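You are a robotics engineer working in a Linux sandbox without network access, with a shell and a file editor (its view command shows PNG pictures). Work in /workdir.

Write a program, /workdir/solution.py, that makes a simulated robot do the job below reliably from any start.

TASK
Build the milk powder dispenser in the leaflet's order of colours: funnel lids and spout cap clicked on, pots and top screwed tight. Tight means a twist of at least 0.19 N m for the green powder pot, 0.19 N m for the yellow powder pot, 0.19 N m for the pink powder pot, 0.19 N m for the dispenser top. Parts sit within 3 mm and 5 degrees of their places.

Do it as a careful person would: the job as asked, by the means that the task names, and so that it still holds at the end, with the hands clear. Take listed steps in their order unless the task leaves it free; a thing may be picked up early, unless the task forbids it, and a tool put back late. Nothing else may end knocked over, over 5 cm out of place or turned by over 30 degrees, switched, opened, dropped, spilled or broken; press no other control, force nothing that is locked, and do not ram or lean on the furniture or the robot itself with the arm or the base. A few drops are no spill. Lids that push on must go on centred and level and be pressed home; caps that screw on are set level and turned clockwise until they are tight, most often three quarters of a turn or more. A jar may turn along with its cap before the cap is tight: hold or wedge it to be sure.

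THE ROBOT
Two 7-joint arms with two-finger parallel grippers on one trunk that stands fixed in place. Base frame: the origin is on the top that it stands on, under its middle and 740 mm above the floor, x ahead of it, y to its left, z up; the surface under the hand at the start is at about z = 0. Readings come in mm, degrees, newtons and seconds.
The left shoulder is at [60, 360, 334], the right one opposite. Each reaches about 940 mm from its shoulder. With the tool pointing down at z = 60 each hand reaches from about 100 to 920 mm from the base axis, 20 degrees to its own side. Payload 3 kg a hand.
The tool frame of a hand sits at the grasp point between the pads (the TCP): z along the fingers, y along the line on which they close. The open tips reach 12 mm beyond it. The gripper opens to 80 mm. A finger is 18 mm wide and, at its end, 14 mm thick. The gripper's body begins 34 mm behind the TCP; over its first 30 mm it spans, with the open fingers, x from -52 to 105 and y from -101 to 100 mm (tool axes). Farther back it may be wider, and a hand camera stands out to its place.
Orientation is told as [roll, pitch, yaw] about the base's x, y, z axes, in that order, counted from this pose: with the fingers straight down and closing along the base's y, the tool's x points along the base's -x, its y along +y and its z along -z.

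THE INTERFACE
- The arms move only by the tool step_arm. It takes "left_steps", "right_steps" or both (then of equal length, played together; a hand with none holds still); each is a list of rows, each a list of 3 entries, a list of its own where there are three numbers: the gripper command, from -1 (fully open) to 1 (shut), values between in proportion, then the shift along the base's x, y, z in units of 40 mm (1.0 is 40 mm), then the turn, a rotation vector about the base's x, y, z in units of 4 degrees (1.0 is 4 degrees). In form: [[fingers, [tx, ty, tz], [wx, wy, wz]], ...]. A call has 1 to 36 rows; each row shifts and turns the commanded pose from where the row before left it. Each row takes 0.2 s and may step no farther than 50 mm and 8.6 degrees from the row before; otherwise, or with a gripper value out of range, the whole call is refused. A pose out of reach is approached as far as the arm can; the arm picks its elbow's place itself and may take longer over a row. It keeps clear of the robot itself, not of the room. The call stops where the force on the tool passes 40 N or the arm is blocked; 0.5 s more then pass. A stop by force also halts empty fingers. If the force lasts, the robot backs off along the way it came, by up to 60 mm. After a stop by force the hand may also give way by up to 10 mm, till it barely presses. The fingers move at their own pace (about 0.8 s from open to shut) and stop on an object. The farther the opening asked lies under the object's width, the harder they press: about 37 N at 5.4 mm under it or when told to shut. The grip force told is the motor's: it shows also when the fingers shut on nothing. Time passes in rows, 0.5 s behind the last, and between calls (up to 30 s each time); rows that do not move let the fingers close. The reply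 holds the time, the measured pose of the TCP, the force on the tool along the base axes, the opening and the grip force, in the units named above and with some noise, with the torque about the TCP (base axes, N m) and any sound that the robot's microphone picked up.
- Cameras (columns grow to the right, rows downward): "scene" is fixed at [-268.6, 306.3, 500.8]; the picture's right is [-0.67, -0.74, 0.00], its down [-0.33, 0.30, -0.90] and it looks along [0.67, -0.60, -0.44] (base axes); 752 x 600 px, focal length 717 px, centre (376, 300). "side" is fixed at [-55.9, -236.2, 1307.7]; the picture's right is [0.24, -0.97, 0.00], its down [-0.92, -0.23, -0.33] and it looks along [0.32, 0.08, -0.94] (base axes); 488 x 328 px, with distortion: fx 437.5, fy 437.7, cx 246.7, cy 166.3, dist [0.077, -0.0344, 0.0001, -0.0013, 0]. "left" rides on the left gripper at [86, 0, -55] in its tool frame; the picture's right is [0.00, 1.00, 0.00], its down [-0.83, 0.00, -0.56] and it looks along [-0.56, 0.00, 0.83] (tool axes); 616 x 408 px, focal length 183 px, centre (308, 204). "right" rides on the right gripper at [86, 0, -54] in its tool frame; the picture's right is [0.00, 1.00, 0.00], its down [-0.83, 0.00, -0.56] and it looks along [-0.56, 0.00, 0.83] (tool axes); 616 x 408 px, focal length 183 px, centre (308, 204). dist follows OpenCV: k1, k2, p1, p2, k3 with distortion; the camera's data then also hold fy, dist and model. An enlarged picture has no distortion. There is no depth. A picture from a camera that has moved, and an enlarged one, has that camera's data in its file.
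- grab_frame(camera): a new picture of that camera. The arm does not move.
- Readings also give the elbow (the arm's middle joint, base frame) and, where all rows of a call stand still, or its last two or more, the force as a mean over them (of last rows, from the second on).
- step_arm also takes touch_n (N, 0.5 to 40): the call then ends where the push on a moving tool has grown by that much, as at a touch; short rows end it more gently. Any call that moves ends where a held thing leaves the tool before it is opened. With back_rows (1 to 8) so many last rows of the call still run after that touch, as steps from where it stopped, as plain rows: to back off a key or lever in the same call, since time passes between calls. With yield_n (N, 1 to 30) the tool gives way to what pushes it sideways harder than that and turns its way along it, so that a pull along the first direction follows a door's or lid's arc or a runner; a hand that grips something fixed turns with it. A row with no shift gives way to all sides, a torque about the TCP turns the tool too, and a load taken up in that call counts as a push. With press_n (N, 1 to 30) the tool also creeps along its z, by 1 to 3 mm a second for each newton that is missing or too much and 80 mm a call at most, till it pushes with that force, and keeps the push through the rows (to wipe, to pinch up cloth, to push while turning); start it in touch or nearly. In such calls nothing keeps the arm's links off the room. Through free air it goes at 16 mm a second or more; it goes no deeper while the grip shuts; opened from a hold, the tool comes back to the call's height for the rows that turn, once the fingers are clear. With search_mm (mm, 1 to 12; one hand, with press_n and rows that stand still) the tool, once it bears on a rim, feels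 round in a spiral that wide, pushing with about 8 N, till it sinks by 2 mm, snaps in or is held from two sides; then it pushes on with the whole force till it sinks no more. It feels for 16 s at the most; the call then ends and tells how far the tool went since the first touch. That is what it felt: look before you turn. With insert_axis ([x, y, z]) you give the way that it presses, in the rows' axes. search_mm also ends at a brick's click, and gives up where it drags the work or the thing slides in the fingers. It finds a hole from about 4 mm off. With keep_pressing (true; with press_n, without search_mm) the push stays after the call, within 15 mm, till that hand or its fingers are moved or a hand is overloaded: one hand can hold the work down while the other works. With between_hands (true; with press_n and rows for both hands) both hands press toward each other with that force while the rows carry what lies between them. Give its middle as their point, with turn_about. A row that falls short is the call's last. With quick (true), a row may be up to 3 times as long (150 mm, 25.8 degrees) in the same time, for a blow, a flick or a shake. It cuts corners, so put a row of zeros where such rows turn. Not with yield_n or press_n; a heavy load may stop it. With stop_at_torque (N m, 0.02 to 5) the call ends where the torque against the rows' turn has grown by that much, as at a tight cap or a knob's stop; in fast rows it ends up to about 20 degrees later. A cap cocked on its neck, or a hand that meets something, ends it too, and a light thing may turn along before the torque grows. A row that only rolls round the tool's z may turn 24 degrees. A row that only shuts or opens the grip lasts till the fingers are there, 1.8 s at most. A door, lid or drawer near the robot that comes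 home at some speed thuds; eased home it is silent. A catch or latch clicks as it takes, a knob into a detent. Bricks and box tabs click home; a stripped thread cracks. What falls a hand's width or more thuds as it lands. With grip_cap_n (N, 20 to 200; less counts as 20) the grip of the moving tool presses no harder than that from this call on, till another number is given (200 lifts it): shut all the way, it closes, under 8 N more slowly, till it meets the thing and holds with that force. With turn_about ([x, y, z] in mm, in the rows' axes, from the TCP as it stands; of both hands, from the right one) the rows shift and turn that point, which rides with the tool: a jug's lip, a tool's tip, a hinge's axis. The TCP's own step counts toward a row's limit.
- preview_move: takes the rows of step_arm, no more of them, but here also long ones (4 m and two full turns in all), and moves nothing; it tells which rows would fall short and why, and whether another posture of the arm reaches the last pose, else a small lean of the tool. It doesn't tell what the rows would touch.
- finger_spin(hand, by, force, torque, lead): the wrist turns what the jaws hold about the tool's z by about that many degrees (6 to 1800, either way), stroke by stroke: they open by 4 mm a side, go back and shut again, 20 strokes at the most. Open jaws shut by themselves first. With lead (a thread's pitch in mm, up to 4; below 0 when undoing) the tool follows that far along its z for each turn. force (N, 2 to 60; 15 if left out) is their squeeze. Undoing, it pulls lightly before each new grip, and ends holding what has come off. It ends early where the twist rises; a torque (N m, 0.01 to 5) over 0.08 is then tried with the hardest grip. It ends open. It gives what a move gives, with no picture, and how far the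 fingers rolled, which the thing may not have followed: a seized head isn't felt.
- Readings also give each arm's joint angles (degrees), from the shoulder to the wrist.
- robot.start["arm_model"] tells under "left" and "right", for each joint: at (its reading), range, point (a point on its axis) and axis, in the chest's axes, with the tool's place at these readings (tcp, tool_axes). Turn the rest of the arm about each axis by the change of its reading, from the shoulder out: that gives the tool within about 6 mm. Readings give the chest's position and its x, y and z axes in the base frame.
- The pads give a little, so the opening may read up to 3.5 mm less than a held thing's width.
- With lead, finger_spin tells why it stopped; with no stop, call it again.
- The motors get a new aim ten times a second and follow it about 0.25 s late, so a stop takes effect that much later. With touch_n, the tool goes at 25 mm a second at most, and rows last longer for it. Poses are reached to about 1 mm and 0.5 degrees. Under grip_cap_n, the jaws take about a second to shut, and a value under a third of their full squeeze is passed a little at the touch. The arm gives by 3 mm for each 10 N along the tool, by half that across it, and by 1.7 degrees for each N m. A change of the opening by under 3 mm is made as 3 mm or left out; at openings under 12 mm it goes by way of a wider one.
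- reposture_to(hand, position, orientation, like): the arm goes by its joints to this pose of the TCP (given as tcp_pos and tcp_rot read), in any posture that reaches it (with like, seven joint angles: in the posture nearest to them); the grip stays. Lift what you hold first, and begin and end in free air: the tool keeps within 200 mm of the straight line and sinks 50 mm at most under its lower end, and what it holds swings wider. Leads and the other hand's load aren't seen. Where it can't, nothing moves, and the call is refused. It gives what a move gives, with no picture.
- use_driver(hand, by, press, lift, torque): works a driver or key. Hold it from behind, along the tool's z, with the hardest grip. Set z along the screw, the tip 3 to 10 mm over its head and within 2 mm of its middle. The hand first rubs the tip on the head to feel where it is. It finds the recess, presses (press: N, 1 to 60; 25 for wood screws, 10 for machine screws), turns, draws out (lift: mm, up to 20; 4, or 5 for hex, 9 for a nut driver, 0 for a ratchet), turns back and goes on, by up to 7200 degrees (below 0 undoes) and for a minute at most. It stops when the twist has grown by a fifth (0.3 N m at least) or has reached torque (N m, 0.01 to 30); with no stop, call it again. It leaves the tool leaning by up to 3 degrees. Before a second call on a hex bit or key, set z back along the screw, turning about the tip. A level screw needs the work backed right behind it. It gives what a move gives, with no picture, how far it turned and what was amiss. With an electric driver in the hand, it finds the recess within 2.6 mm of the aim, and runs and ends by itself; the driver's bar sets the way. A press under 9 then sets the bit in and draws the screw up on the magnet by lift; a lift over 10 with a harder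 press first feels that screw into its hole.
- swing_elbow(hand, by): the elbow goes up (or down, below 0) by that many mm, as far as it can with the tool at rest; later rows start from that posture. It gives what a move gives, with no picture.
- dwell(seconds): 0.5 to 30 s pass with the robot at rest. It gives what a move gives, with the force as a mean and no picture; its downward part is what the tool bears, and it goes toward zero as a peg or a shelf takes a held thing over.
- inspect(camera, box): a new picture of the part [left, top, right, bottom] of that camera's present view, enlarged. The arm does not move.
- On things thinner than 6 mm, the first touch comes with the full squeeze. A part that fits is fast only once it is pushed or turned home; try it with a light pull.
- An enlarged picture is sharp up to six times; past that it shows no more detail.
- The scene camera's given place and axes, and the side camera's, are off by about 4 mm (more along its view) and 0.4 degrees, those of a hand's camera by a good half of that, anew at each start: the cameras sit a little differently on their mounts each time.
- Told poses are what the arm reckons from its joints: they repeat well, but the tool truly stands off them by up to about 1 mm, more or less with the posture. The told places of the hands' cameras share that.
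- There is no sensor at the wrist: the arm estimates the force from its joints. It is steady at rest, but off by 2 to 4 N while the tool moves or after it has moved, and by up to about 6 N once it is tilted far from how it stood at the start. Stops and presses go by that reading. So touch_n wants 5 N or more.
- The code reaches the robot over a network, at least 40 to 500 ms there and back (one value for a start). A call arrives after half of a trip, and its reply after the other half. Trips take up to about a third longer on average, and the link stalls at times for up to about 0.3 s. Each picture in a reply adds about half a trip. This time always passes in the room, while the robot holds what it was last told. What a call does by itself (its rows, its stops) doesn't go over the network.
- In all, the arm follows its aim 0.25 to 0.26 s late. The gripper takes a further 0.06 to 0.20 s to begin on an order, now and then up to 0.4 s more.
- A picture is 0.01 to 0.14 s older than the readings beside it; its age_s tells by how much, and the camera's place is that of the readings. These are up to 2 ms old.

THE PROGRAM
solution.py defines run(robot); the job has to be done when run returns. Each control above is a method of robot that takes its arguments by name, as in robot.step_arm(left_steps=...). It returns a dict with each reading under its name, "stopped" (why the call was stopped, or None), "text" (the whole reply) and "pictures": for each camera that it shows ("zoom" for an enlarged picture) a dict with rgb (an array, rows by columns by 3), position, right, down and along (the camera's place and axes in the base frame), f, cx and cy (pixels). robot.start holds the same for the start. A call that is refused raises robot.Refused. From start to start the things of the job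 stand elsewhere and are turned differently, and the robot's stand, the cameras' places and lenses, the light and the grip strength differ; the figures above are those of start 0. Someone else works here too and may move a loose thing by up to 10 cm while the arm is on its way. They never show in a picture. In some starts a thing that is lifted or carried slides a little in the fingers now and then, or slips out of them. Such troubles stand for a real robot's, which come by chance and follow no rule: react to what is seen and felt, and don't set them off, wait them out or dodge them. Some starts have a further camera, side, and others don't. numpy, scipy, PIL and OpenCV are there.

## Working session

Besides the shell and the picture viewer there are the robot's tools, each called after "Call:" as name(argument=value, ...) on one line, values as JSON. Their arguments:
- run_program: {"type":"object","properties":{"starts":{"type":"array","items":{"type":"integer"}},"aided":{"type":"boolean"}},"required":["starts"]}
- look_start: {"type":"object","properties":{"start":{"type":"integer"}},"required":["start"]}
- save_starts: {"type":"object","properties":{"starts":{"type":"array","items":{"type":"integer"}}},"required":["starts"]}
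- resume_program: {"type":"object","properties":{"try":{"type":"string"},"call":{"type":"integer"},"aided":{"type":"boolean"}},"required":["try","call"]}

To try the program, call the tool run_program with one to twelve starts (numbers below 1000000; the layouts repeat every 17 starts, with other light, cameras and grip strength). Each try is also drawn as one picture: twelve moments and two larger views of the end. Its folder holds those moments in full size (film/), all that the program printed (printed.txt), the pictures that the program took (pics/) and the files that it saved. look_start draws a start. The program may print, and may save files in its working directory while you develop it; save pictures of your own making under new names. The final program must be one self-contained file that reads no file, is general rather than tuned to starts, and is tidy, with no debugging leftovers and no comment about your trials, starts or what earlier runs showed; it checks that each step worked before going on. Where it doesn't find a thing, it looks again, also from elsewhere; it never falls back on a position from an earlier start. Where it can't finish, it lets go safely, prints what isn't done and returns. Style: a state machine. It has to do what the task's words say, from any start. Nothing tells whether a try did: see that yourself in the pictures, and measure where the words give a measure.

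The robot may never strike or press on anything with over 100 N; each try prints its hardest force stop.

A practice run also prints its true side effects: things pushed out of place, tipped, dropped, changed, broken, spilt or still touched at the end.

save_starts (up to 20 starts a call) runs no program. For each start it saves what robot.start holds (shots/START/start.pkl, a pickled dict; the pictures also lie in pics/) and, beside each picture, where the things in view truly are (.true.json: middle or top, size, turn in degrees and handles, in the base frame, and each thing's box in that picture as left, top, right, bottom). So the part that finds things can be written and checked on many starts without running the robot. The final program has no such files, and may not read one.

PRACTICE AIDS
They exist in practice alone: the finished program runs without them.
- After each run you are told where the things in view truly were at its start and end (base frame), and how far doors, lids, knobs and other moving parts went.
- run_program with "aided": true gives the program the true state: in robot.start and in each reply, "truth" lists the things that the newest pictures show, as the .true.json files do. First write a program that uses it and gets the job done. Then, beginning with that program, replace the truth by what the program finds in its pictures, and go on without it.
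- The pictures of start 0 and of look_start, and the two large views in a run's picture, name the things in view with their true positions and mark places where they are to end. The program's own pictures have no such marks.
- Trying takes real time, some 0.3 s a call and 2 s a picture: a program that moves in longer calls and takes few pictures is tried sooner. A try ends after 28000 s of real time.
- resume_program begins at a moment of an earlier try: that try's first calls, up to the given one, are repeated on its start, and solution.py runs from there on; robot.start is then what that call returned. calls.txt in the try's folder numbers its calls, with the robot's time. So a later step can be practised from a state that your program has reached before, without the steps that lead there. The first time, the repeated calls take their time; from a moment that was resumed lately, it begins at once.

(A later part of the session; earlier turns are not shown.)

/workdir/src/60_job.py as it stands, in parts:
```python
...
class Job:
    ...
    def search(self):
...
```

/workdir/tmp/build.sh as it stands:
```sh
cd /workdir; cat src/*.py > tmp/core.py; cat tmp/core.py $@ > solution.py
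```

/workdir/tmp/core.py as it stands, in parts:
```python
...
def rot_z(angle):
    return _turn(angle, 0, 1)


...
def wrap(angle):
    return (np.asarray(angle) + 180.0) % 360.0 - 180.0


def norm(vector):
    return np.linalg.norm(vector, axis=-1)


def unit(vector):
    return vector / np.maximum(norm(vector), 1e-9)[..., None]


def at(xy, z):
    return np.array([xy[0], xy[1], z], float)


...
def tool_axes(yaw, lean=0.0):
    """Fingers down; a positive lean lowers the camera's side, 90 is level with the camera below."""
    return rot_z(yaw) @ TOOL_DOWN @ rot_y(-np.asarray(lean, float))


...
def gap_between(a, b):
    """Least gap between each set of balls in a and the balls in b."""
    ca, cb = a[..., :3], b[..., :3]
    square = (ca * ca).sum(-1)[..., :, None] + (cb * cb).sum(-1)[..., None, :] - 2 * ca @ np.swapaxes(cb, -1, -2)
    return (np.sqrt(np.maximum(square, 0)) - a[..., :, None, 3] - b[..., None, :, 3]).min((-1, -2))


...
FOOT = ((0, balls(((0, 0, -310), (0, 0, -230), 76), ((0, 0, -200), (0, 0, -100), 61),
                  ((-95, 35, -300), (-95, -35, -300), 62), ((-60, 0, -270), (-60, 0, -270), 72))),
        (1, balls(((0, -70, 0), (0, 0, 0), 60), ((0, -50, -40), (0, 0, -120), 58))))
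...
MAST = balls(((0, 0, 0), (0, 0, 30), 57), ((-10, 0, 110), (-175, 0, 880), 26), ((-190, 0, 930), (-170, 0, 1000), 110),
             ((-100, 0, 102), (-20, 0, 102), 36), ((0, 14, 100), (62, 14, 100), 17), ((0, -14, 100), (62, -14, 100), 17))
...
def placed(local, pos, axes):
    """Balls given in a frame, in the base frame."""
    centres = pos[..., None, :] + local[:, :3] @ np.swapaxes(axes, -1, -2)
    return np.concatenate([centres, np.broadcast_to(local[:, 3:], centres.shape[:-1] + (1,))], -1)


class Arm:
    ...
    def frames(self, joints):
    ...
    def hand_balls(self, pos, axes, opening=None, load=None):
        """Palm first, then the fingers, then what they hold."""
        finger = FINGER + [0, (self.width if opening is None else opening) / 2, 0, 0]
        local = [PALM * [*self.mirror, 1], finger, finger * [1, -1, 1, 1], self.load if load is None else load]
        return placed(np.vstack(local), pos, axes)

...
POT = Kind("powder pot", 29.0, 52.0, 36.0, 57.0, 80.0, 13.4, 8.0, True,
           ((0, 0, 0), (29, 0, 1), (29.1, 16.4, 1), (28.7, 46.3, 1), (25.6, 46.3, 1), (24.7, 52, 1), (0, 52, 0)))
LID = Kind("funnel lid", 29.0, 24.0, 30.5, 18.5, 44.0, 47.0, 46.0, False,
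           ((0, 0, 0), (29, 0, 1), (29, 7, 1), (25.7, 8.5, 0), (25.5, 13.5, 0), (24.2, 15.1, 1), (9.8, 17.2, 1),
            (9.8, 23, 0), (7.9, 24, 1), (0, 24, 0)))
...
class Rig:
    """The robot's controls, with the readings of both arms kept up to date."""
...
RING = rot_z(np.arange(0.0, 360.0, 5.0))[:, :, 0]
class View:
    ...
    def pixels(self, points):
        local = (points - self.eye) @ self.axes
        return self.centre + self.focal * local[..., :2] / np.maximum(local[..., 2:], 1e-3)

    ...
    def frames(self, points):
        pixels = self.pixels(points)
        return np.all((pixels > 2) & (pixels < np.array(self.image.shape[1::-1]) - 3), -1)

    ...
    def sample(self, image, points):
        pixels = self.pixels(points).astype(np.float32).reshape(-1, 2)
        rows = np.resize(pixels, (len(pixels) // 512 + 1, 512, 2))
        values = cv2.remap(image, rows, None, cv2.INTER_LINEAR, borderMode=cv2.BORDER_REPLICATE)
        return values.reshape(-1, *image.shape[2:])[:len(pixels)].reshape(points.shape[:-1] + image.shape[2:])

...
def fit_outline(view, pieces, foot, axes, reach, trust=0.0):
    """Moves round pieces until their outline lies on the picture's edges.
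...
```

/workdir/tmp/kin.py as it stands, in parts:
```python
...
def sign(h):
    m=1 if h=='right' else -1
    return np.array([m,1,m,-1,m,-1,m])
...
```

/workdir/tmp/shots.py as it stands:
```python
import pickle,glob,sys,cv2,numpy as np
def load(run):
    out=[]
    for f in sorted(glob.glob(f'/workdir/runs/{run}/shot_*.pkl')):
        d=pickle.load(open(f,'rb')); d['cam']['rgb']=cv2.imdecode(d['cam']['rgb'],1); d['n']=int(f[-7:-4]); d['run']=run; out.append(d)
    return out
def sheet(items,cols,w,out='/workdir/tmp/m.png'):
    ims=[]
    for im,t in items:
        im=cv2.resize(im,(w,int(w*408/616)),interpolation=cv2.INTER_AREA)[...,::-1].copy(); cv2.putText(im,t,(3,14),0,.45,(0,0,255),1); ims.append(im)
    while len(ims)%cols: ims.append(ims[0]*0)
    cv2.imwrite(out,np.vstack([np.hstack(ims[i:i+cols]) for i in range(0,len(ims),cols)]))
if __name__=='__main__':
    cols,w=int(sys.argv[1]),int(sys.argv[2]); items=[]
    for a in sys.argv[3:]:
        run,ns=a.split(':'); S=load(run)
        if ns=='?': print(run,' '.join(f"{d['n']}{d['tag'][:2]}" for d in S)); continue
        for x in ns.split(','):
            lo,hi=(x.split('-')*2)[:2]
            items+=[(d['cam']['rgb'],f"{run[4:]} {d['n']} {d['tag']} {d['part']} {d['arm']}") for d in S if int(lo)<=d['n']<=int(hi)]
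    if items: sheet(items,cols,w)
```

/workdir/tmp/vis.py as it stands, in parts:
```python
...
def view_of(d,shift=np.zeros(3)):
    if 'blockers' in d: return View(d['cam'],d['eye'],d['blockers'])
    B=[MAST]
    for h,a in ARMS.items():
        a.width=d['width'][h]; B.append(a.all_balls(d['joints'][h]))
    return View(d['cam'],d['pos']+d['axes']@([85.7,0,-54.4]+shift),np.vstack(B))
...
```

Call:
run_program(starts=[17,19,21,24,31,32], aided=true)

```text
start 17: the program ran to its end; ended at 35 s after 42 calls; force stops 0; side effects: none; picture: runs/016_start17/film.png
truly, at the start (base frame, mm): blue powder pot middle [484.0, -239.0, 26.0], turned 4.0 degrees; blue funnel lid middle [213.0, 66.0, 12.0], turned -110.0 degrees; green powder pot middle [513.0, -356.0, 26.0], turned 35.0 degrees; green funnel lid middle [256.0, -172.0, 12.0], turned 108.0 degrees; yellow powder pot middle [170.0, -89.0, 26.0], turned -77.0 degrees; yellow funnel lid middle [423.0, -136.0, 12.0], turned 23.0 degrees; pink powder pot middle [336.0, -23.0, 26.0], turned -119.0 degrees; pink funnel lid middle [370.0, -408.0, 12.0], turned -148.0 degrees; spout cap middle [278.0, -360.0, 6.0], turned 124.0 degrees; dispenser top middle [312.0, -276.0, 14.0], turned 163.0 degrees; dispenser leaflet middle [505.0, 90.0, 133.0], turned -49.0 degrees
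truly, at the end (base frame, mm): blue powder pot middle [484.0, -239.0, 26.0], turned 4.0 degrees; blue funnel lid middle [213.0, 66.0, 12.0], turned -110.0 degrees; green powder pot middle [513.0, -356.0, 26.0], turned 35.0 degrees; green funnel lid middle [256.0, -172.0, 12.0], turned 108.0 degrees; yellow powder pot middle [170.0, -89.0, 26.0], turned -77.0 degrees; yellow funnel lid middle [423.0, -136.0, 12.0], turned 23.0 degrees; pink powder pot middle [336.0, -23.0, 26.0], turned -119.0 degrees; pink funnel lid middle [370.0, -408.0, 12.0], turned -148.0 degrees; spout cap middle [278.0, -360.0, 6.0], turned 124.0 degrees; dispenser top middle [312.0, -276.0, 14.0], turned 163.0 degrees; dispenser leaflet middle [505.0, 90.0, 133.0], turned -49.0 degrees
ser top', np.float64(0.79))]
    cand #13 spout cap [ 306. -269.] [('spout cap', np.float64(0.19)), ('dispenser top', np.float64(0.81))]
    cand #14 spout cap [ 326. -256.] [('spout cap', np.float64(0.19)), ('dispenser top', np.float64(0.8))]
  scan #4 right blupot [5. 1.] blulid [ 8. -1.] grepot [6. 2.] grelid [8. 0.] yellid [6. 1.] pinpot [ 7. -0.] pinlid [6. 3.] distop [7. 2.]
[20] search blue powder pot left score 24 lean -0 spot None
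    cand #16 yellow powder pot [172. -86.] [('yellow powder pot', np.float64(0.7)), ('yellow funnel lid', np.float64(0.44))]
    cand #17 spout cap [ 281. -362.] [('spout cap', np.float64(0.7)), ('dispenser top', np.float64(0.06))]
  scan #15 left yelpot [-1.  1.] spocap [-1.  2.]
[25] calibrate blue powder pot right score 20 lean -0 spot None
    cand #19 pink powder pot [ 378. -102.] [('pink powder pot', np.float64(0.08)), ('pink funnel lid', np.float64(0.0))]
    cand #20 dispenser top [ 400. -268.] [('spout cap', np.float64(0.06)), ('dispenser top', np.float64(0.12))]
    cand #21 dispenser top [ 432. -315.] [('spout cap', np.float64(0.05)), ('dispenser top', np.float64(0.09))]
  scan #18 right blupot [-1. -3.] grepot [-0. -1.] pinlid [2. 4.]
  measure #22 green powder pot right err [-3.98  4.61] z -4.8 q 0.63 tilt 0
  measure #23 green powder pot right err [5.64 4.34] z -4.9 q 0.66 tilt 0
  measure #24 green powder pot right err [ 5.61 -5.77] z -5.2 q 0.63 tilt 0
  calibrate right [ 513.73 -356.54    6.81   -1.67   -4.97] [-0.13 -0.06 -0.18  0.19 -0.06 -0.07 -0.06  0.13  0.25]
[36] calibrate blue powder pot left score 20 lean -0 spot None
  scan #25 left grelid [3. 2.] yellid [0. 3.] pinpot [2. 1.]
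  measure #26 pink powder pot left err [2.34 0.5 ] z -1.8 q 0.65 tilt 0
  measure #27 pink powder pot left err [ 0.42 -2.1 ] z -2.7 q 0.63 tilt 0
  measure #28 pink powder pot left err [-2.28 -0.39] z -2.3 q 0.62 tilt 0
  calibrate left [336.02 -22.91   1.74  -1.51  -2.27] [-0.06  0.03 -0.48  0.02 -0.09  0.41  0.03  0.06  0.07]
survey done {'right': array([ 91.71,  -0.53, -59.47]), 'left': array([ 87.04,  -0.47, -56.62])} {'blue powder pot': array([-1.37, -3.4 ]), 'blue funnel lid': array([ 7.72, -0.57]), 'green powder pot': array([-0.05, -1.  ]), 'green funnel lid': array([3.02, 1.93]), 'yellow powder pot': array([-0.64,  1.49]), 'yellow funnel lid': array([0.08, 3.13]), 'pink powder pot': array([1.75, 1.04]), 'pink funnel lid': array([1.7, 4.1]), 'spout cap': array([-0.57,  2.12]), 'dispenser top': array([7.09, 1.62])}

start 19: the program ran to its end; ended at 69 s after 54 calls; force stops 0; side effects: none; picture: runs/016_start19/film.png
truly, at the start (base frame, mm): blue powder pot middle [154.0, -219.0, 26.0], turned 64.0 degrees; blue funnel lid middle [273.0, 65.0, 12.0], turned -50.0 degrees; green powder pot middle [476.0, -384.0, 26.0], turned -157.0 degrees; green funnel lid middle [262.0, -280.0, 12.0], turned -165.0 degrees; yellow powder pot middle [156.0, -10.0, 26.0], turned 64.0 degrees; yellow funnel lid middle [230.0, -173.0, 12.0], turned 56.0 degrees; pink powder pot middle [320.0, -66.0, 26.0], turned -3.0 degrees; pink funnel lid middle [436.0, -252.0, 12.0], turned -172.0 degrees; spout cap middle [73.0, -157.0, 6.0], turned -119.0 degrees; dispenser top middle [318.0, -213.0, 14.0], turned 46.0 degrees; dispenser leaflet middle [592.0, 16.0, 133.0], turned -54.0 degrees
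truly, at the end (base frame, mm): blue powder pot middle [154.0, -219.0, 26.0], turned 64.0 degrees; blue funnel lid middle [273.0, 65.0, 12.0], turned -50.0 degrees; green powder pot middle [476.0, -384.0, 26.0], turned -157.0 degrees; green funnel lid middle [262.0, -280.0, 12.0], turned -165.0 degrees; yellow powder pot middle [156.0, -10.0, 26.0], turned 64.0 degrees; yellow funnel lid middle [230.0, -173.0, 12.0], turned 56.0 degrees; pink powder pot middle [232.0, -72.0, 26.0], turned -13.0 degrees; pink funnel lid middle [436.0, -252.0, 12.0], turned -172.0 degrees; spout cap middle [73.0, -157.0, 6.0], turned -119.0 degrees; dispenser top middle [318.0, -213.0, 14.0], turned 46.0 degrees; dispenser leaflet middle [592.0, 16.0, 133.0], turned -54.0 degrees
4)), ('dispenser top', np.float64(0.09))]
  scan #21 right blulid [-2. -3.] yelpot [-3. -3.] spocap [-5. -6.]
  measure #23 blue funnel lid right err [-2.1 -3. ] z 0.5 q 0.68 tilt 0
  measure #24 blue funnel lid right err [-3.92  0.85] z 0.6 q 0.69 tilt 0
  measure #25 blue funnel lid right err [1.49 3.59] z 0.9 q 0.69 tilt 0
  calibrate right [272.61  64.99  -0.41  -3.66   0.66] [ 0.24 -0.39  0.13  0.16  0.63  0.07 -0.39 -0.24 -0.2 ]
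   TRUTH MOVED pink powder pot [320.0, -66.0, 26.0] [281.0, -68.0, 26.0] 0
[40] calibrate blue powder pot left score 19 lean -0 spot None
   TRUTH MOVED pink powder pot [281.0, -68.0, 26.0] [235.0, -72.0, 27.0] 0
   TRUTH MOVED pink powder pot [235.0, -72.0, 27.0] [232.0, -72.0, 26.0] 0
    cand #27 green powder pot [ 446. -328.] [('green powder pot', np.float64(0.25)), ('green funnel lid', np.float64(0.12))]
    cand #28 pink powder pot [244. -80.] [('pink powder pot', np.float64(0.63)), ('pink funnel lid', np.float64(0.25))]
    cand #29 dispenser top [ 286. -136.] [('spout cap', np.float64(0.02)), ('dispenser top', np.float64(0.06))]
    cand #30 dispenser top [ 210. -228.] [('spout cap', np.float64(0.0)), ('dispenser top', np.float64(0.01))]
  scan #26 left yellid [-1.  2.] pinpot [-1.  2.]
[46] calibrate blue powder pot left score 23 lean -0 spot None
    cand #32 blue powder pot [ 125. -265.] [('blue powder pot', np.float64(0.11)), ('blue funnel lid', np.float64(0.22))]
    cand #33 green powder pot [ 430. -321.] [('green powder pot', np.float64(0.15)), ('green funnel lid', np.float64(0.1))]
  scan #31 left blulid [-2.  1.] yelpot [-1.  2.] yellid [-1.  2.] pinpot [-1.  2.] spocap [-1.  3.]
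  measure #34 pink powder pot left err [-0.71  1.35] z -0.9 q 0.63 tilt 0
  measure #35 pink powder pot left err [1.72 0.66] z -2.1 q 0.65 tilt 0
  measure #36 pink powder pot left err [ 1.96 -0.48] z -1.2 q 0.63 tilt 0
  calibrate left [232.67 -71.84  -1.36   0.44  -1.41] [ 0.32 -0.24 -0.49 -0.08  0.56  0.69 -0.24 -0.32 -0.2 ]
survey done {'right': array([ 84.89,  -2.12, -53.88]), 'left': array([ 84.14,   1.29, -55.81])} {'blue powder pot': array([-1.86,  0.08]), 'blue funnel lid': array([-1.51,  1.17]), 'green powder pot': array([-1.3 ,  3.74]), 'green funnel lid': array([-1.63,  3.89]), 'yellow powder pot': array([-0.7 ,  2.09]), 'yellow funnel lid': array([-1.17,  1.7 ]), 'pink powder pot': array([-0.88,  1.8 ]), 'pink funnel lid': array([-1.06,  3.64]), 'spout cap': array([-0.79,  2.61]), 'dispenser top': array([-1.9 ,  4.39])}

start 21: the program ran to its end; ended at 53 s after 50 calls; force stops 0; side effects: none; picture: runs/016_start21/film.png
truly, at the start (base frame, mm): blue powder pot middle [41.0, -168.0, 26.0], turned 31.0 degrees; blue funnel lid middle [332.0, -184.0, 12.0], turned -180.0 degrees; green powder pot middle [290.0, -345.0, 26.0], turned -118.0 degrees; green funnel lid middle [130.0, -45.0, 12.0], turned 75.0 degrees; yellow powder pot middle [207.0, 217.0, 26.0], turned -27.0 degrees; yellow funnel lid middle [528.0, 117.0, 12.0], turned 130.0 degrees; pink powder pot middle [309.0, -97.0, 26.0], turned 115.0 degrees; pink funnel lid middle [231.0, -232.0, 12.0], turned -124.0 degrees; spout cap middle [415.0, -194.0, 6.0], turned -113.0 degrees; dispenser top middle [175.0, 49.0, 14.0], turned 106.0 degrees; dispenser leaflet middle [587.0, -245.0, 133.0], turned -87.0 degrees
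truly, at the end (base frame, mm): blue powder pot middle [41.0, -168.0, 26.0], turned 31.0 degrees; blue funnel lid middle [332.0, -184.0, 12.0], turned -180.0 degrees; green powder pot middle [290.0, -345.0, 26.0], turned -118.0 degrees; green funnel lid middle [130.0, -45.0, 12.0], turned 75.0 degrees; yellow powder pot middle [207.0, 217.0, 26.0], turned -27.0 degrees; yellow funnel lid middle [528.0, 117.0, 12.0], turned 130.0 degrees; pink powder pot middle [309.0, -97.0, 26.0], turned 115.0 degrees; pink funnel lid middle [231.0, -232.0, 12.0], turned -124.0 degrees; spout cap middle [415.0, -194.0, 6.0], turned -113.0 degrees; dispenser top middle [175.0, 49.0, 14.0], turned 106.0 degrees; dispenser leaflet middle [587.0, -245.0, 133.0], turned -87.0 degrees
1.] spocap [-4.  1.]
[20] search blue powder pot left score 24 lean -0 spot None
    cand #16 green funnel lid [ 294. -392.] [('green powder pot', np.float64(0.11)), ('green funnel lid', np.float64(0.32))]
    cand #17 dispenser top [174.  45.] [('spout cap', np.float64(0.2)), ('dispenser top', np.float64(0.81))]
  scan #15 left grelid [ 162. -338.] distop [-0. -2.]
[24] search blue powder pot left score 23 lean -0 spot None
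    cand #19 blue powder pot [  38. -170.] [('blue powder pot', np.float64(0.66)), ('blue funnel lid', np.float64(0.29))]
  scan #18 left blupot [-1.  0.]
[31] calibrate blue powder pot right score 17 lean -0 spot None
  scan #20 right yelpot [ 7. -2.] distop [7. 5.]
  measure #21 yellow powder pot right err [ 4.29 -1.04] z -4.7 q 0.70 tilt 0
   call 34 step_arm ["right hand out of reach, approached as far as the arm can: row 5 (row 5: the arm would meet the robot's body; short by 0.0 mm and 5.0 degrees)"]
calibrate: the right hand fell short
[35] calibrate blue powder pot right score 18 lean -0 spot None
    cand #23 dispenser top [229. -49.] [('spout cap', np.float64(0.0)), ('dispenser top', np.float64(0.19))]
  scan #22 right blulid [4. 3.] pinpot [9. 2.] pinlid [7. 5.] spocap [2. 2.]
  measure #24 pink powder pot right err [2.92 0.64] z -5.4 q 0.64 tilt 0
  measure #25 pink powder pot right err [ 1.53 -3.74] z -4.7 q 0.62 tilt 0
  measure #26 pink powder pot right err [-2.86 -1.86] z -4.3 q 0.64 tilt 0
  calibrate right [309.08 -97.66  -2.95   1.33  -4.82] [ 0.12  0.01  0.62 -0.12  0.11 -0.07  0.01 -0.12 -0.54]
[44] calibrate blue powder pot left score 20 lean -0 spot None
  scan #27 left yellid [-1. -3.]
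  measure #28 yellow funnel lid left err [-1.52 -1.88] z 1.4 q 0.71 tilt 0
  measure #29 yellow funnel lid left err [-1.78  0.7 ] z 1.3 q 0.75 tilt 0
  measure #30 yellow funnel lid left err [0.79 0.89] z 0.4 q 0.73 tilt 0
  calibrate left [527.63 116.52  -0.31   1.79   1.02] [-0.01  0.01 -0.38  0.01 -0.02 -0.28  0.    0.01  0.67]
survey done {'right': array([ 84.74,   0.4 , -58.73]), 'left': array([ 86.29,   0.99, -53.18])} {'blue powder pot': array([-0.89,  0.12]), 'blue funnel lid': array([3.95, 3.28]), 'green powder pot': array([-3.42,  2.13]), 'green funnel lid': array([ 161.88, -338.15]), 'yellow powder pot': array([ 6.51, -2.45]), 'yellow funnel lid': array([-1.29, -2.67]), 'pink powder pot': array([8.91, 1.51]), 'pink funnel lid': array([7.09, 4.93]), 'spout cap': array([1.68, 2.28]), 'dispenser top': array([7.38, 5.13])}

start 24: the program ran to its end; ended at 42 s after 43 calls; force stops 0; side effects: none; picture: runs/016_start24/film.png
truly, at the start (base frame, mm): blue powder pot middle [240.0, -269.0, 26.0], turned -34.0 degrees; blue funnel lid middle [-114.0, 136.0, 12.0], turned 19.0 degrees; green powder pot middle [502.0, -185.0, 26.0], turned -9.0 degrees; green funnel lid middle [416.0, -331.0, 12.0], turned -6.0 degrees; yellow powder pot middle [152.0, 68.0, 26.0], turned 128.0 degrees; yellow funnel lid middle [300.0, -128.0, 12.0], turned 20.0 degrees; pink powder pot middle [299.0, -1.0, 26.0], turned -32.0 degrees; pink funnel lid middle [352.0, -207.0, 12.0], turned 136.0 degrees; spout cap middle [93.0, -202.0, 6.0], turned -15.0 degrees; dispenser top middle [194.0, -167.0, 14.0], turned 136.0 degrees; dispenser leaflet middle [592.0, 14.0, 133.0], turned -37.0 degrees
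truly, at the end (base frame, mm): blue powder pot middle [240.0, -269.0, 26.0], turned -34.0 degrees; blue funnel lid middle [-114.0, 136.0, 12.0], turned 19.0 degrees; green powder pot middle [502.0, -185.0, 26.0], turned -9.0 degrees; green funnel lid middle [416.0, -331.0, 12.0], turned -6.0 degrees; yellow powder pot middle [152.0, 68.0, 26.0], turned 128.0 degrees; yellow funnel lid middle [300.0, -128.0, 12.0], turned 20.0 degrees; pink powder pot middle [299.0, -1.0, 26.0], turned -32.0 degrees; pink funnel lid middle [352.0, -207.0, 12.0], turned 136.0 degrees; spout cap middle [93.0, -202.0, 6.0], turned -15.0 degrees; dispenser top middle [194.0, -167.0, 14.0], turned 136.0 degrees; dispenser leaflet middle [592.0, 14.0, 133.0], turned -37.0 degrees
oat64(0.63)), ('pink funnel lid', np.float64(0.26))]
    cand #11 spout cap [ 208. -169.] [('spout cap', np.float64(0.24)), ('dispenser top', np.float64(0.77))]
    cand #12 spout cap [ 206. -148.] [('spout cap', np.float64(0.24)), ('dispenser top', np.float64(0.45))]
  scan #4 right blupot [1. 1.] grepot [-1.  0.] grelid [-1.  1.] yellid [-1.  0.] pinpot [0. 0.] pinlid [-0. -0.] distop [2. 1.]
[18] search blue powder pot left score 24 lean -0 spot None
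    cand #14 yellow powder pot [171.  70.] [('yellow powder pot', np.float64(0.7)), ('yellow funnel lid', np.float64(0.37))]
  scan #13 left yelpot [4. 1.]
[21] search blue powder pot left score 23 lean -0 spot None
    cand #16 blue funnel lid [-113.  132.] [('blue powder pot', np.float64(0.21)), ('blue funnel lid', np.float64(0.72))]
    cand #17 spout cap [ 47. 273.] [('spout cap', np.float64(0.41)), ('dispenser top', np.float64(0.3))]
  scan #15 left blulid [-3. -2.] spocap [-41. 479.]
[26] calibrate blue powder pot right score 19 lean -0 spot None
  scan #18 right grepot [ 0. -1.] pinlid [ 2. -1.]
  measure #19 green powder pot right err [-0.4  -0.71] z -2.1 q 0.58 tilt 0
  measure #20 green powder pot right err [0.25 0.85] z -3.3 q 0.61 tilt 0
  measure #21 green powder pot right err [0.35 0.52] z -2.8 q 0.61 tilt 0
  calibrate right [ 502.19 -184.95   -0.39   -0.51   -2.76] [ 0.08  0.36 -0.64 -0.44 -0.28  0.55  0.36 -0.08  0.09]
[36] calibrate blue powder pot left score 20 lean -0 spot None
    cand #23 green powder pot [ 410. -268.] [('green powder pot', np.float64(0.16)), ('green funnel lid', np.float64(0.09))]
  scan #22 left yelpot [ 4. -1.] yellid [1. 2.] pinpot [1. 0.]
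  measure #24 pink powder pot left err [ 1.36 -1.78] z -2.7 q 0.61 tilt 0
  measure #25 pink powder pot left err [-1.68 -0.82] z -2.7 q 0.62 tilt 0
  measure #26 pink powder pot left err [-1.84  2.34] z -1.8 q 0.60 tilt 0
  calibrate left [298.9   -0.6    1.9   -1.48  -2.42] [ 0.03  0.29  0.31 -0.32 -0.26  0.29  0.29 -0.03 -0.6 ]
survey done {'right': array([ 83.81,  -0.06, -57.16]), 'left': array([ 86.6 ,  -1.29, -56.82])} {'blue powder pot': array([0.53, 0.63]), 'blue funnel lid': array([-2.91, -2.14]), 'green powder pot': array([ 0.16, -1.39]), 'green funnel lid': array([-1.32,  0.61]), 'yellow powder pot': array([ 3.67, -0.92]), 'yellow funnel lid': array([0.73, 1.53]), 'pink powder pot': array([1.15, 0.33]), 'pink funnel lid': array([ 2.26, -1.18]), 'spout cap': array([-41.16, 479.17]), 'dispenser top': array([2.23, 1.31])}

start 31: the program ran to its end; ended at 46 s after 41 calls; force stops 0; side effects: none; picture: runs/016_start31/film.png
truly, at the start (base frame, mm): blue powder pot middle [220.0, -203.0, 26.0], turned 117.0 degrees; blue funnel lid middle [-109.0, 191.0, 12.0], turned -141.0 degrees; green powder pot middle [489.0, -274.0, 26.0], turned -114.0 degrees; green funnel lid middle [479.0, -105.0, 12.0], turned -28.0 degrees; yellow powder pot middle [117.0, 78.0, 26.0], turned -51.0 degrees; yellow funnel lid middle [273.0, 113.0, 12.0], turned 10.0 degrees; pink powder pot middle [586.0, -365.0, 26.0], turned 30.0 degrees; pink funnel lid middle [271.0, -342.0, 12.0], turned -140.0 degrees; spout cap middle [388.0, -245.0, 6.0], turned 75.0 degrees; dispenser top middle [190.0, -4.0, 14.0], turned -83.0 degrees; dispenser leaflet middle [515.0, 116.0, 133.0], turned -43.0 degrees
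truly, at the end (base frame, mm): blue powder pot middle [220.0, -203.0, 26.0], turned 117.0 degrees; blue funnel lid middle [-109.0, 191.0, 12.0], turned -141.0 degrees; green powder pot middle [489.0, -274.0, 26.0], turned -114.0 degrees; green funnel lid middle [479.0, -105.0, 12.0], turned -28.0 degrees; yellow powder pot middle [117.0, 78.0, 26.0], turned -51.0 degrees; yellow funnel lid middle [273.0, 113.0, 12.0], turned 10.0 degrees; pink powder pot middle [586.0, -365.0, 26.0], turned 30.0 degrees; pink funnel lid middle [271.0, -342.0, 12.0], turned -140.0 degrees; spout cap middle [388.0, -245.0, 6.0], turned 75.0 degrees; dispenser top middle [190.0, -4.0, 14.0], turned -83.0 degrees; dispenser leaflet middle [515.0, 116.0, 133.0], turned -43.0 degrees
l lid', np.float64(0.32))]
    cand #10 pink funnel lid [ 272. -344.] [('pink powder pot', np.float64(0.52)), ('pink funnel lid', np.float64(0.63))]
    cand #11 spout cap [ 389. -245.] [('spout cap', np.float64(0.79)), ('dispenser top', np.float64(0.06))]
  scan #4 right blupot [-1.  1.] grepot [1. 1.] grelid [1. 1.] yellid [-1.  3.] pinpot [ 2. -0.] pinlid [ 0. -1.] spocap [1. 0.]
[16] search blue powder pot left score 24 lean -0 spot None
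    cand #13 dispenser top [192.  -8.] [('spout cap', np.float64(0.21)), ('dispenser top', np.float64(0.79))]
  scan #12 left distop [ 3. -2.]
[19] search blue powder pot left score 23 lean -0 spot None
    cand #15 blue funnel lid [-109.  192.] [('blue powder pot', np.float64(0.22)), ('blue funnel lid', np.float64(0.68))]
    cand #16 yellow powder pot [111.  77.] [('yellow powder pot', np.float64(0.68)), ('yellow funnel lid', np.float64(0.32))]
  scan #14 left blulid [-5.  1.] yelpot [-4. -0.]
[24] calibrate blue powder pot right score 19 lean -0 spot None
    cand #18 blue powder pot [ 270. -198.] [('blue powder pot', np.float64(0.16)), ('blue funnel lid', np.float64(0.08))]
  scan #17 right grelid [-2.  0.] spocap [-5. -4.]
  measure #19 green funnel lid right err [-0.87 -1.1 ] z 3.8 q 0.65 tilt 0
  measure #20 green funnel lid right err [-0.09  0.01] z 4.1 q 0.66 tilt 0
  measure #21 green funnel lid right err [ 1.2  -0.54] z 3.9 q 0.68 tilt 0
  calibrate right [ 479.16 -105.86    0.25   -0.98    3.97] [ 0.05 -0.05  0.13 -0.    0.1  -0.16 -0.05 -0.05  0.04]
[35] calibrate blue powder pot left score 19 lean -0 spot None
  scan #22 left blupot [-1. -3.] pinlid [-1. -7.] spocap [ 1. -5.]
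  measure #23 blue powder pot left err [-1.61 -2.28] z 1.3 q 0.62 tilt 0
  measure #24 blue powder pot left err [-2.78  0.53] z 1.2 q 0.62 tilt 0
  measure #25 blue powder pot left err [0.17 1.86] z 2.2 q 0.60 tilt 0
  calibrate left [ 219.28 -203.25    2.07    0.84    1.55] [ 0.04 -0.03  0.24 -0.01  0.08  0.37 -0.03 -0.04 -0.61]
survey done {'right': array([ 85.25,   0.51, -50.63]), 'left': array([ 87.67,   1.44, -52.85])} {'blue powder pot': array([-1.14, -3.17]), 'blue funnel lid': array([-5.27,  0.51]), 'green powder pot': array([0.79, 0.66]), 'green funnel lid': array([-1.73,  0.45]), 'yellow powder pot': array([-3.97, -0.42]), 'yellow funnel lid': array([-0.83,  2.63]), 'pink powder pot': array([ 1.97, -0.09]), 'pink funnel lid': array([-0.75, -6.64]), 'spout cap': array([ 1.16, -5.24]), 'dispenser top': array([ 3.31, -2.46])}

start 32: the program ran to its end; ended at 38 s after 41 calls; force stops 0; side effects: none; picture: runs/016_start32/film.png
truly, at the start (base frame, mm): blue powder pot middle [217.0, -60.0, 26.0], turned -115.0 degrees; blue funnel lid middle [510.0, 345.0, 12.0], turned -80.0 degrees; green powder pot middle [257.0, -317.0, 26.0], turned -165.0 degrees; green funnel lid middle [350.0, -178.0, 12.0], turned -73.0 degrees; yellow powder pot middle [295.0, 340.0, 26.0], turned 45.0 degrees; yellow funnel lid middle [405.0, -87.0, 12.0], turned 120.0 degrees; pink powder pot middle [382.0, -330.0, 26.0], turned 97.0 degrees; pink funnel lid middle [144.0, -178.0, 12.0], turned 45.0 degrees; spout cap middle [346.0, 99.0, 6.0], turned -85.0 degrees; dispenser top middle [184.0, 83.0, 14.0], turned 5.0 degrees; dispenser leaflet middle [601.0, -105.0, 133.0], turned -96.0 degrees
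truly, at the end (base frame, mm): blue powder pot middle [217.0, -60.0, 26.0], turned -115.0 degrees; blue funnel lid middle [510.0, 345.0, 12.0], turned -80.0 degrees; green powder pot middle [257.0, -317.0, 26.0], turned -165.0 degrees; green funnel lid middle [350.0, -178.0, 12.0], turned -73.0 degrees; yellow powder pot middle [295.0, 340.0, 26.0], turned 45.0 degrees; yellow funnel lid middle [405.0, -87.0, 12.0], turned 120.0 degrees; pink powder pot middle [382.0, -330.0, 26.0], turned 97.0 degrees; pink funnel lid middle [144.0, -178.0, 12.0], turned 45.0 degrees; spout cap middle [346.0, 99.0, 6.0], turned -85.0 degrees; dispenser top middle [184.0, 83.0, 14.0], turned 5.0 degrees; dispenser leaflet middle [601.0, -105.0, 133.0], turned -96.0 degrees
unnel lid', np.float64(0.27))]
    cand #12 pink powder pot [ 380. -328.] [('pink powder pot', np.float64(0.55)), ('pink funnel lid', np.float64(0.26))]
    cand #13 spout cap [343. 104.] [('spout cap', np.float64(0.74)), ('dispenser top', np.float64(0.07))]
    cand #14 dispenser top [ 543. -706.] [('spout cap', np.float64(0.05)), ('dispenser top', np.float64(0.0))]
    cand #15 dispenser top [ 465. -726.] [('spout cap', np.float64(0.21)), ('dispenser top', np.float64(0.09))]
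  scan #4 right blupot [-5.  2.] blulid [-3.  3.] grepot [-5.  1.] grelid [-4.  1.] yelpot [ -3. -15.] yellid [-4.  2.] pinpot [-4.  1.] spocap [-4.  3.]
[21] search blue powder pot left score 23 lean -0 spot None
    cand #17 pink funnel lid [ 392. -377.] [('pink powder pot', np.float64(0.11)), ('pink funnel lid', np.float64(0.33))]
    cand #18 dispenser top [178.  82.] [('spout cap', np.float64(0.19)), ('dispenser top', np.float64(0.79))]
  scan #16 left pinlid [ 247. -190.] distop [-3.  2.]
[26] calibrate blue powder pot right score 19 lean -0 spot None
    cand #20 yellow powder pot [323. 252.] [('yellow powder pot', np.float64(0.1)), ('yellow funnel lid', np.float64(0.0))]
  scan #19 right grelid [ 1. -4.] yellid [ 1. -3.]
  measure #21 yellow funnel lid right err [ 1.81 -2.85] z 1.2 q 0.68 tilt 0
  measure #22 yellow funnel lid right err [-4.05 -0.75] z 2.6 q 0.68 tilt 0
  measure #23 yellow funnel lid right err [-0.65  5.6 ] z 2.5 q 0.66 tilt 0
  calibrate right [405.47 -85.86  -4.47  -0.89   2.12] [ 0.13 -0.31  0.9   0.19  0.44 -0.5  -0.32 -0.13 -0.39]
[35] calibrate blue powder pot left score 20 lean -0 spot None
  scan #24 left blulid [1. 2.]
  measure #25 blue funnel lid left err [-2.53  0.15] z 6.1 q 0.65 tilt 0
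  measure #26 blue funnel lid left err [-0.83  3.5 ] z 6.1 q 0.67 tilt 0
  measure #27 blue funnel lid left err [2.65 1.2 ] z 6.2 q 0.70 tilt 0
  calibrate left [509.96 345.74  -2.61  -0.78   6.12] [-0.13 -0.05  0.05  0.18 -0.09  0.05 -0.05  0.13 -0.1 ]
survey done {'right': array([ 82.83,  -1.04, -52.23]), 'left': array([ 83.99,  -0.88, -48.18])} {'blue powder pot': array([-4.79,  1.85]), 'blue funnel lid': array([1.  , 1.65]), 'green powder pot': array([-4.67,  0.84]), 'green funnel lid': array([ 1.39, -3.81]), 'yellow powder pot': array([ -3.27, -15.43]), 'yellow funnel lid': array([ 1.45, -2.78]), 'pink powder pot': array([-4.08,  1.06]), 'pink funnel lid': array([ 246.78, -189.73]), 'spout cap': array([-3.58,  2.63]), 'dispenser top': array([-2.72,  2.06])}
```

```bash
cd /workdir && grep -n -E "^ *(31|32|33|34|35)\b" runs/016_start21/calls.txt | cut -c1-330; grep -n "yellow powder pot" runs/016_start32/printed.txt | head -3 | cut -c1-200; cat > tmp/t_hole.py <<'E'
from vis import *
import re
res={}
for run in sorted(glob.glob('/workdir/runs/016_*')):
    for d in load(run.split('/')[-1]):
        if d['tag']!='scan' or d['point'] is None: continue
        v=view_of(d)
        for n,t in d['truth'].items():
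            if n.endswith(('pot','lid')) and norm(np.array(t['centre'][:2])-d['point'][:2])<25:
                out=[]
                for k in (POT,LID):
                    f=fit_outline(v,[(k.profile,0)],at(d['point'],0),np.eye(3),(16,16,0,0)); out.append(f.quality)
                L=v.image[...,0]; hole=np.median(v.sample(L,f.foot+[0,0,23]+4*RING[::9]))-np.median(v.sample(L,f.foot+[0,0,16]+17*RING[::9]))
                el=np.degrees(np.arcsin(unit(v.eye-f.foot)[2]))
                res.setdefault(n[-3:],[]).append((*out,hole,el))
np.set_printoptions(precision=2)
for k,r in res.items():
    r=np.array(r); print(k,len(r)); print(np.percentile(np.c_[r,r[:,0]-r[:,1]],[0,10,50,90,100],axis=0))
E
cd tmp;  OPENBLAS_NUM_THREADS=1 python3 t_hole.py; python3 shots.py 3 600 016_start32:9,17 016_start24:17,12 016_start21:16 016_start31:10
```

```text
31:31 31.8 s reposture_to
32:32 31.9 s grab_frame
33:33 32.3 s inspect
34:34 34.2 s step_arm
35:35 39.6 s reposture_to
8:    cand #10 yellow powder pot [398. -94.] [('yellow powder pot', np.float64(0.45)), ('yellow funnel lid', np.float64(0.72))]
9:    cand #11 yellow powder pot [294. 316.] [('yellow powder pot', np.float64(0.32)), ('yellow funnel lid', np.float64(0.27))]
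20:    cand #20 yellow powder pot [323. 252.] [('yellow powder pot', np.float64(0.1)), ('yellow funnel lid', np.float64(0.0))]
pot 25
[[ 0.32  0.25 -0.   38.7   0.05]
 [ 0.56  0.26  0.   51.19  0.21]
 [ 0.62  0.31  0.02 65.88  0.31]
 [ 0.69  0.39  0.04 80.89  0.38]
 [ 0.73  0.44  0.22 86.94  0.42]]
lid 22
[[ 0.25  0.63 -2.13 37.11 -0.45]
 [ 0.27  0.65 -1.76 44.93 -0.42]
 [ 0.42  0.68 -1.29 70.24 -0.27]
 [ 0.46  0.73 -0.94 79.61 -0.23]
 [ 0.52  0.75 -0.86 85.   -0.11]]
```

View /workdir/tmp/m.png

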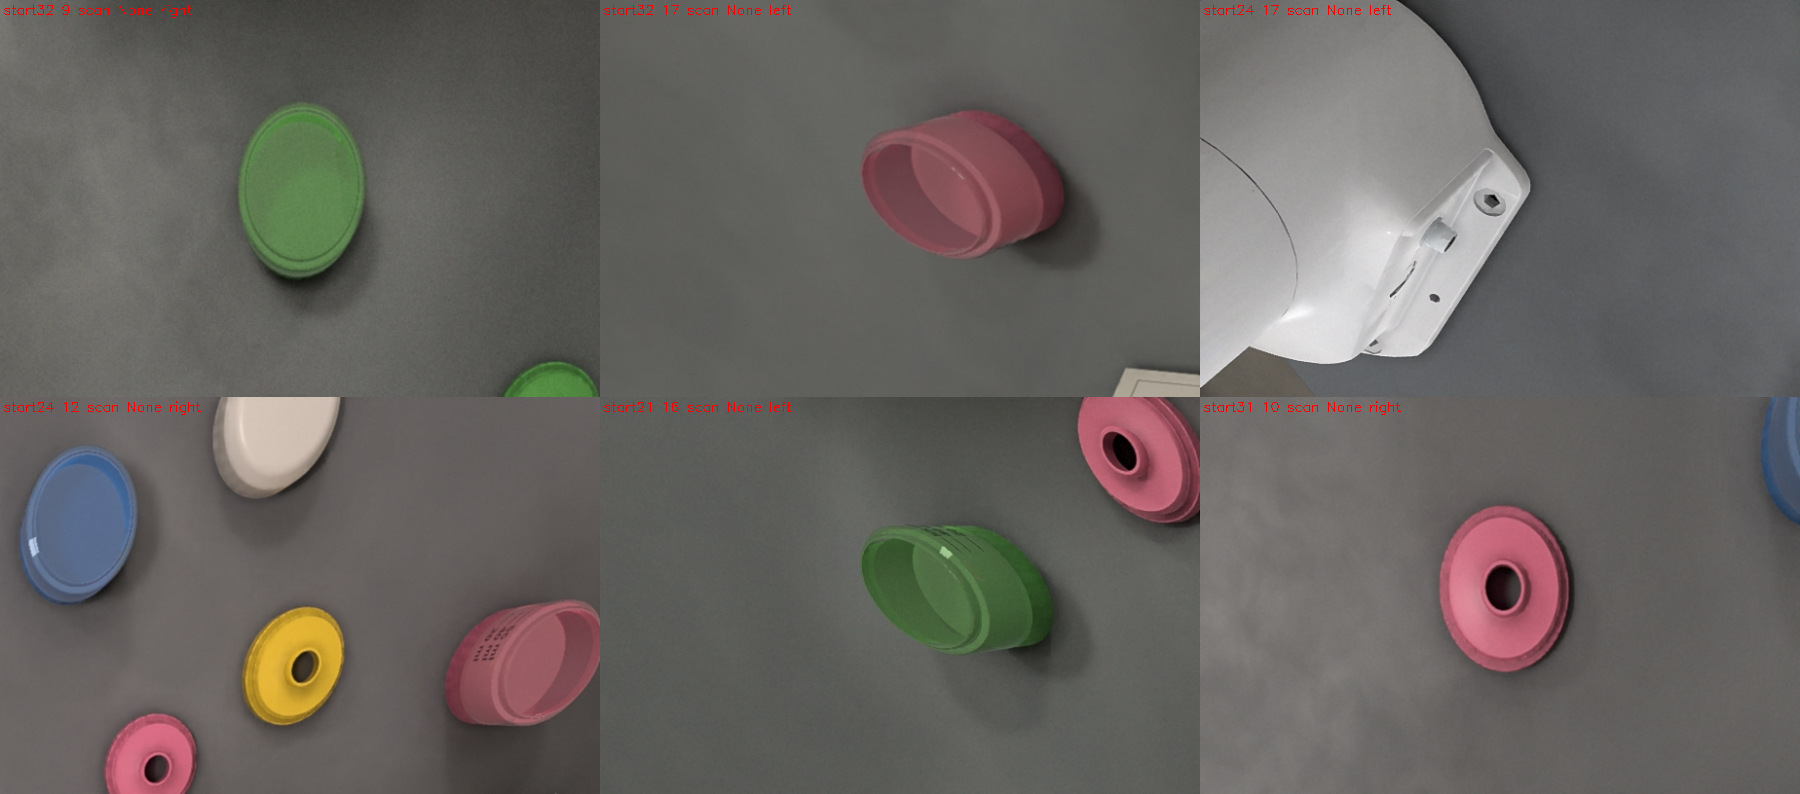

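```bash
cd /workdir/tmp && cat > t_foot.py <<'E'
from vis import *
items=[]
for run,n in (('016_start24',15),('016_start21',20)):
    d=[x for x in load(run) if x['n']==n][0]; v=view_of(d); im=cv2.resize(np.clip(d['cam']['rgb']*1.4,0,255).astype(np.uint8),None,fx=2,fy=2)
    for a in ARMS.values():
        for b in placed(FOOT[0][1],*a.frames(a.joints)[0]):
            w=unit(b[:3]-v.eye); u=unit(np.cross(w,[.1,.2,1])); P=b[:3]+b[3]*(RING[:,:1]*u+RING[:,1:2]*np.cross(w,u))
            if (((P-v.eye)@v.axes[:,2])>20).all(): cv2.polylines(im,[(v.pixels(P)*2).astype(np.int32)],True,(255,0,0),1)
    items.append((im,str(d['pos'].round())))
sheet(items,2,900)
E
python3 t_foot.py; sed -n 1,3p ../runs/016_start21/calls.txt | cut -c1-200; ls ../runs/016_start21 | head -40 | tr '\n' ' '
```

```text
1 1.6 s step_arm
2 3.1 s step_arm
3 4.6 s step_arm
calls.txt film film.png pics printed.txt shot_001.pkl shot_002.pkl shot_003.pkl shot_004.pkl shot_005.pkl shot_006.pkl shot_007.pkl shot_008.pkl shot_009.pkl shot_010.pkl shot_011.pkl shot_012.pkl shot_013.pkl shot_014.pkl shot_015.pkl shot_016.pkl shot_017.pkl shot_018.pkl shot_019.pkl shot_020.pkl shot_021.pkl shot_022.pkl shot_023.pkl shot_024.pkl shot_025.pkl shot_026.pkl shot_027.pkl shot_028.pkl shot_029.pkl shot_030.pkl solution.py 
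```

View /workdir/tmp/m.png

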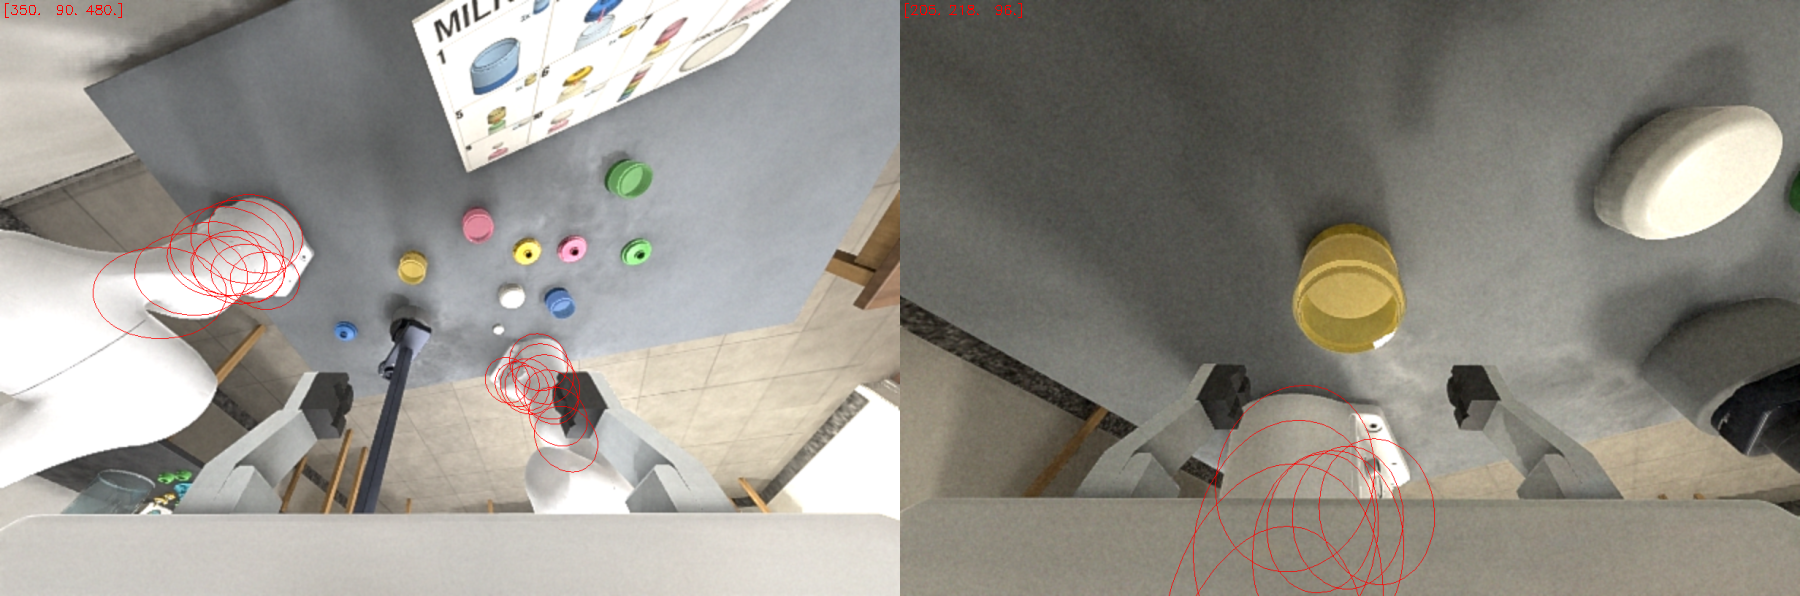

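```bash
cd /workdir/tmp && cat > t_x.py <<'E'
from vis import *
d=[x for x in load('016_start21') if x['n']==21][0]; B=d['blockers']; n=(len(B)-len(MAST))//2; own=B[len(MAST):len(MAST)+n]; oth=B[len(MAST)+n:]
a=ARMS['right']; a.width=80
print(gap_between(own,oth),gap_between(own[12:],MAST))
for t in (0,-45,-85,-90):
    H=a.hand_balls(d['pos'],rot_z(t)@d['axes']); print(t,gap_between(H,oth),gap_between(H,MAST))
D=norm(own[:,None,:3]-oth[:,:3])-own[:,None,3]-oth[:,3]; i,j=np.unravel_index(D.argmin(),D.shape); print(i,own[i],j,oth[j],n)
E
python3 t_x.py
```

```text
78.25056030789395 124.78724674074866
0 78.6474150245366 135.73451780993366
-45 78.25515366788375 155.57258048236326
-85 33.87693189586582 131.7502267321678
-90 31.819641176581044 130.20006529135594
117 [173.6 244.3 148.9  14. ] 2 [ 60.1 360.1 104.   76. ] 137
```

```bash
cd /workdir && cat > tmp/e12.py <<'E'

import re
def run(robot):
    rig = Rig(robot); arm, other = rig.arms
    for name, foot in (('other', other), ('own', arm)):
        F = placed(FOOT[0][1], *foot.frames(foot.joints)[0])
        for bearing in ((-30, -70) if name == 'other' else (0, 60)):
            d = rot_z(bearing)[:, 0]
            for z in (30, 120):
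                out = []
                for rel in (0, 90, 180, 270):
                    yaw = bearing + rel; axes = tool_axes(yaw)
                    p0 = at(foot.shoulder, z) + d * 300
                    y0 = np.degrees(np.arctan2(-arm.axes[1, 0], -arm.axes[0, 0]))
                    best = None
                    for turn in (wrap(yaw - y0), wrap(yaw - y0) - 360 * np.sign(wrap(yaw - y0))):
                        rows = [[-1, ((p0 - arm.pos) / 40).tolist(), [0, 0, float(turn) / 4]]] + [[-1, (-d * 6 / 40).tolist(), [0, 0, 0]]] * 33
                        t = robot.preview_move(right_steps=rows)['text']
                        m = re.search(r'row (\d+): ([^;)]*)', t)
                        if m and int(m.group(1)) > 1:
                            p = p0 - d * 6 * (int(m.group(1)) - 1); best = f"{rel}: r {norm((p - foot.shoulder)[:2]):.0f} gap {gap_between(arm.hand_balls(p, axes), F):.0f} {m.group(2)[-14:]}"; break
                    out.append(best or f'{rel}: -')
                print(name, bearing, z, out)
    print(t[:300])
E
sh tmp/build.sh tmp/e12.py
```

```text
(no output)
```

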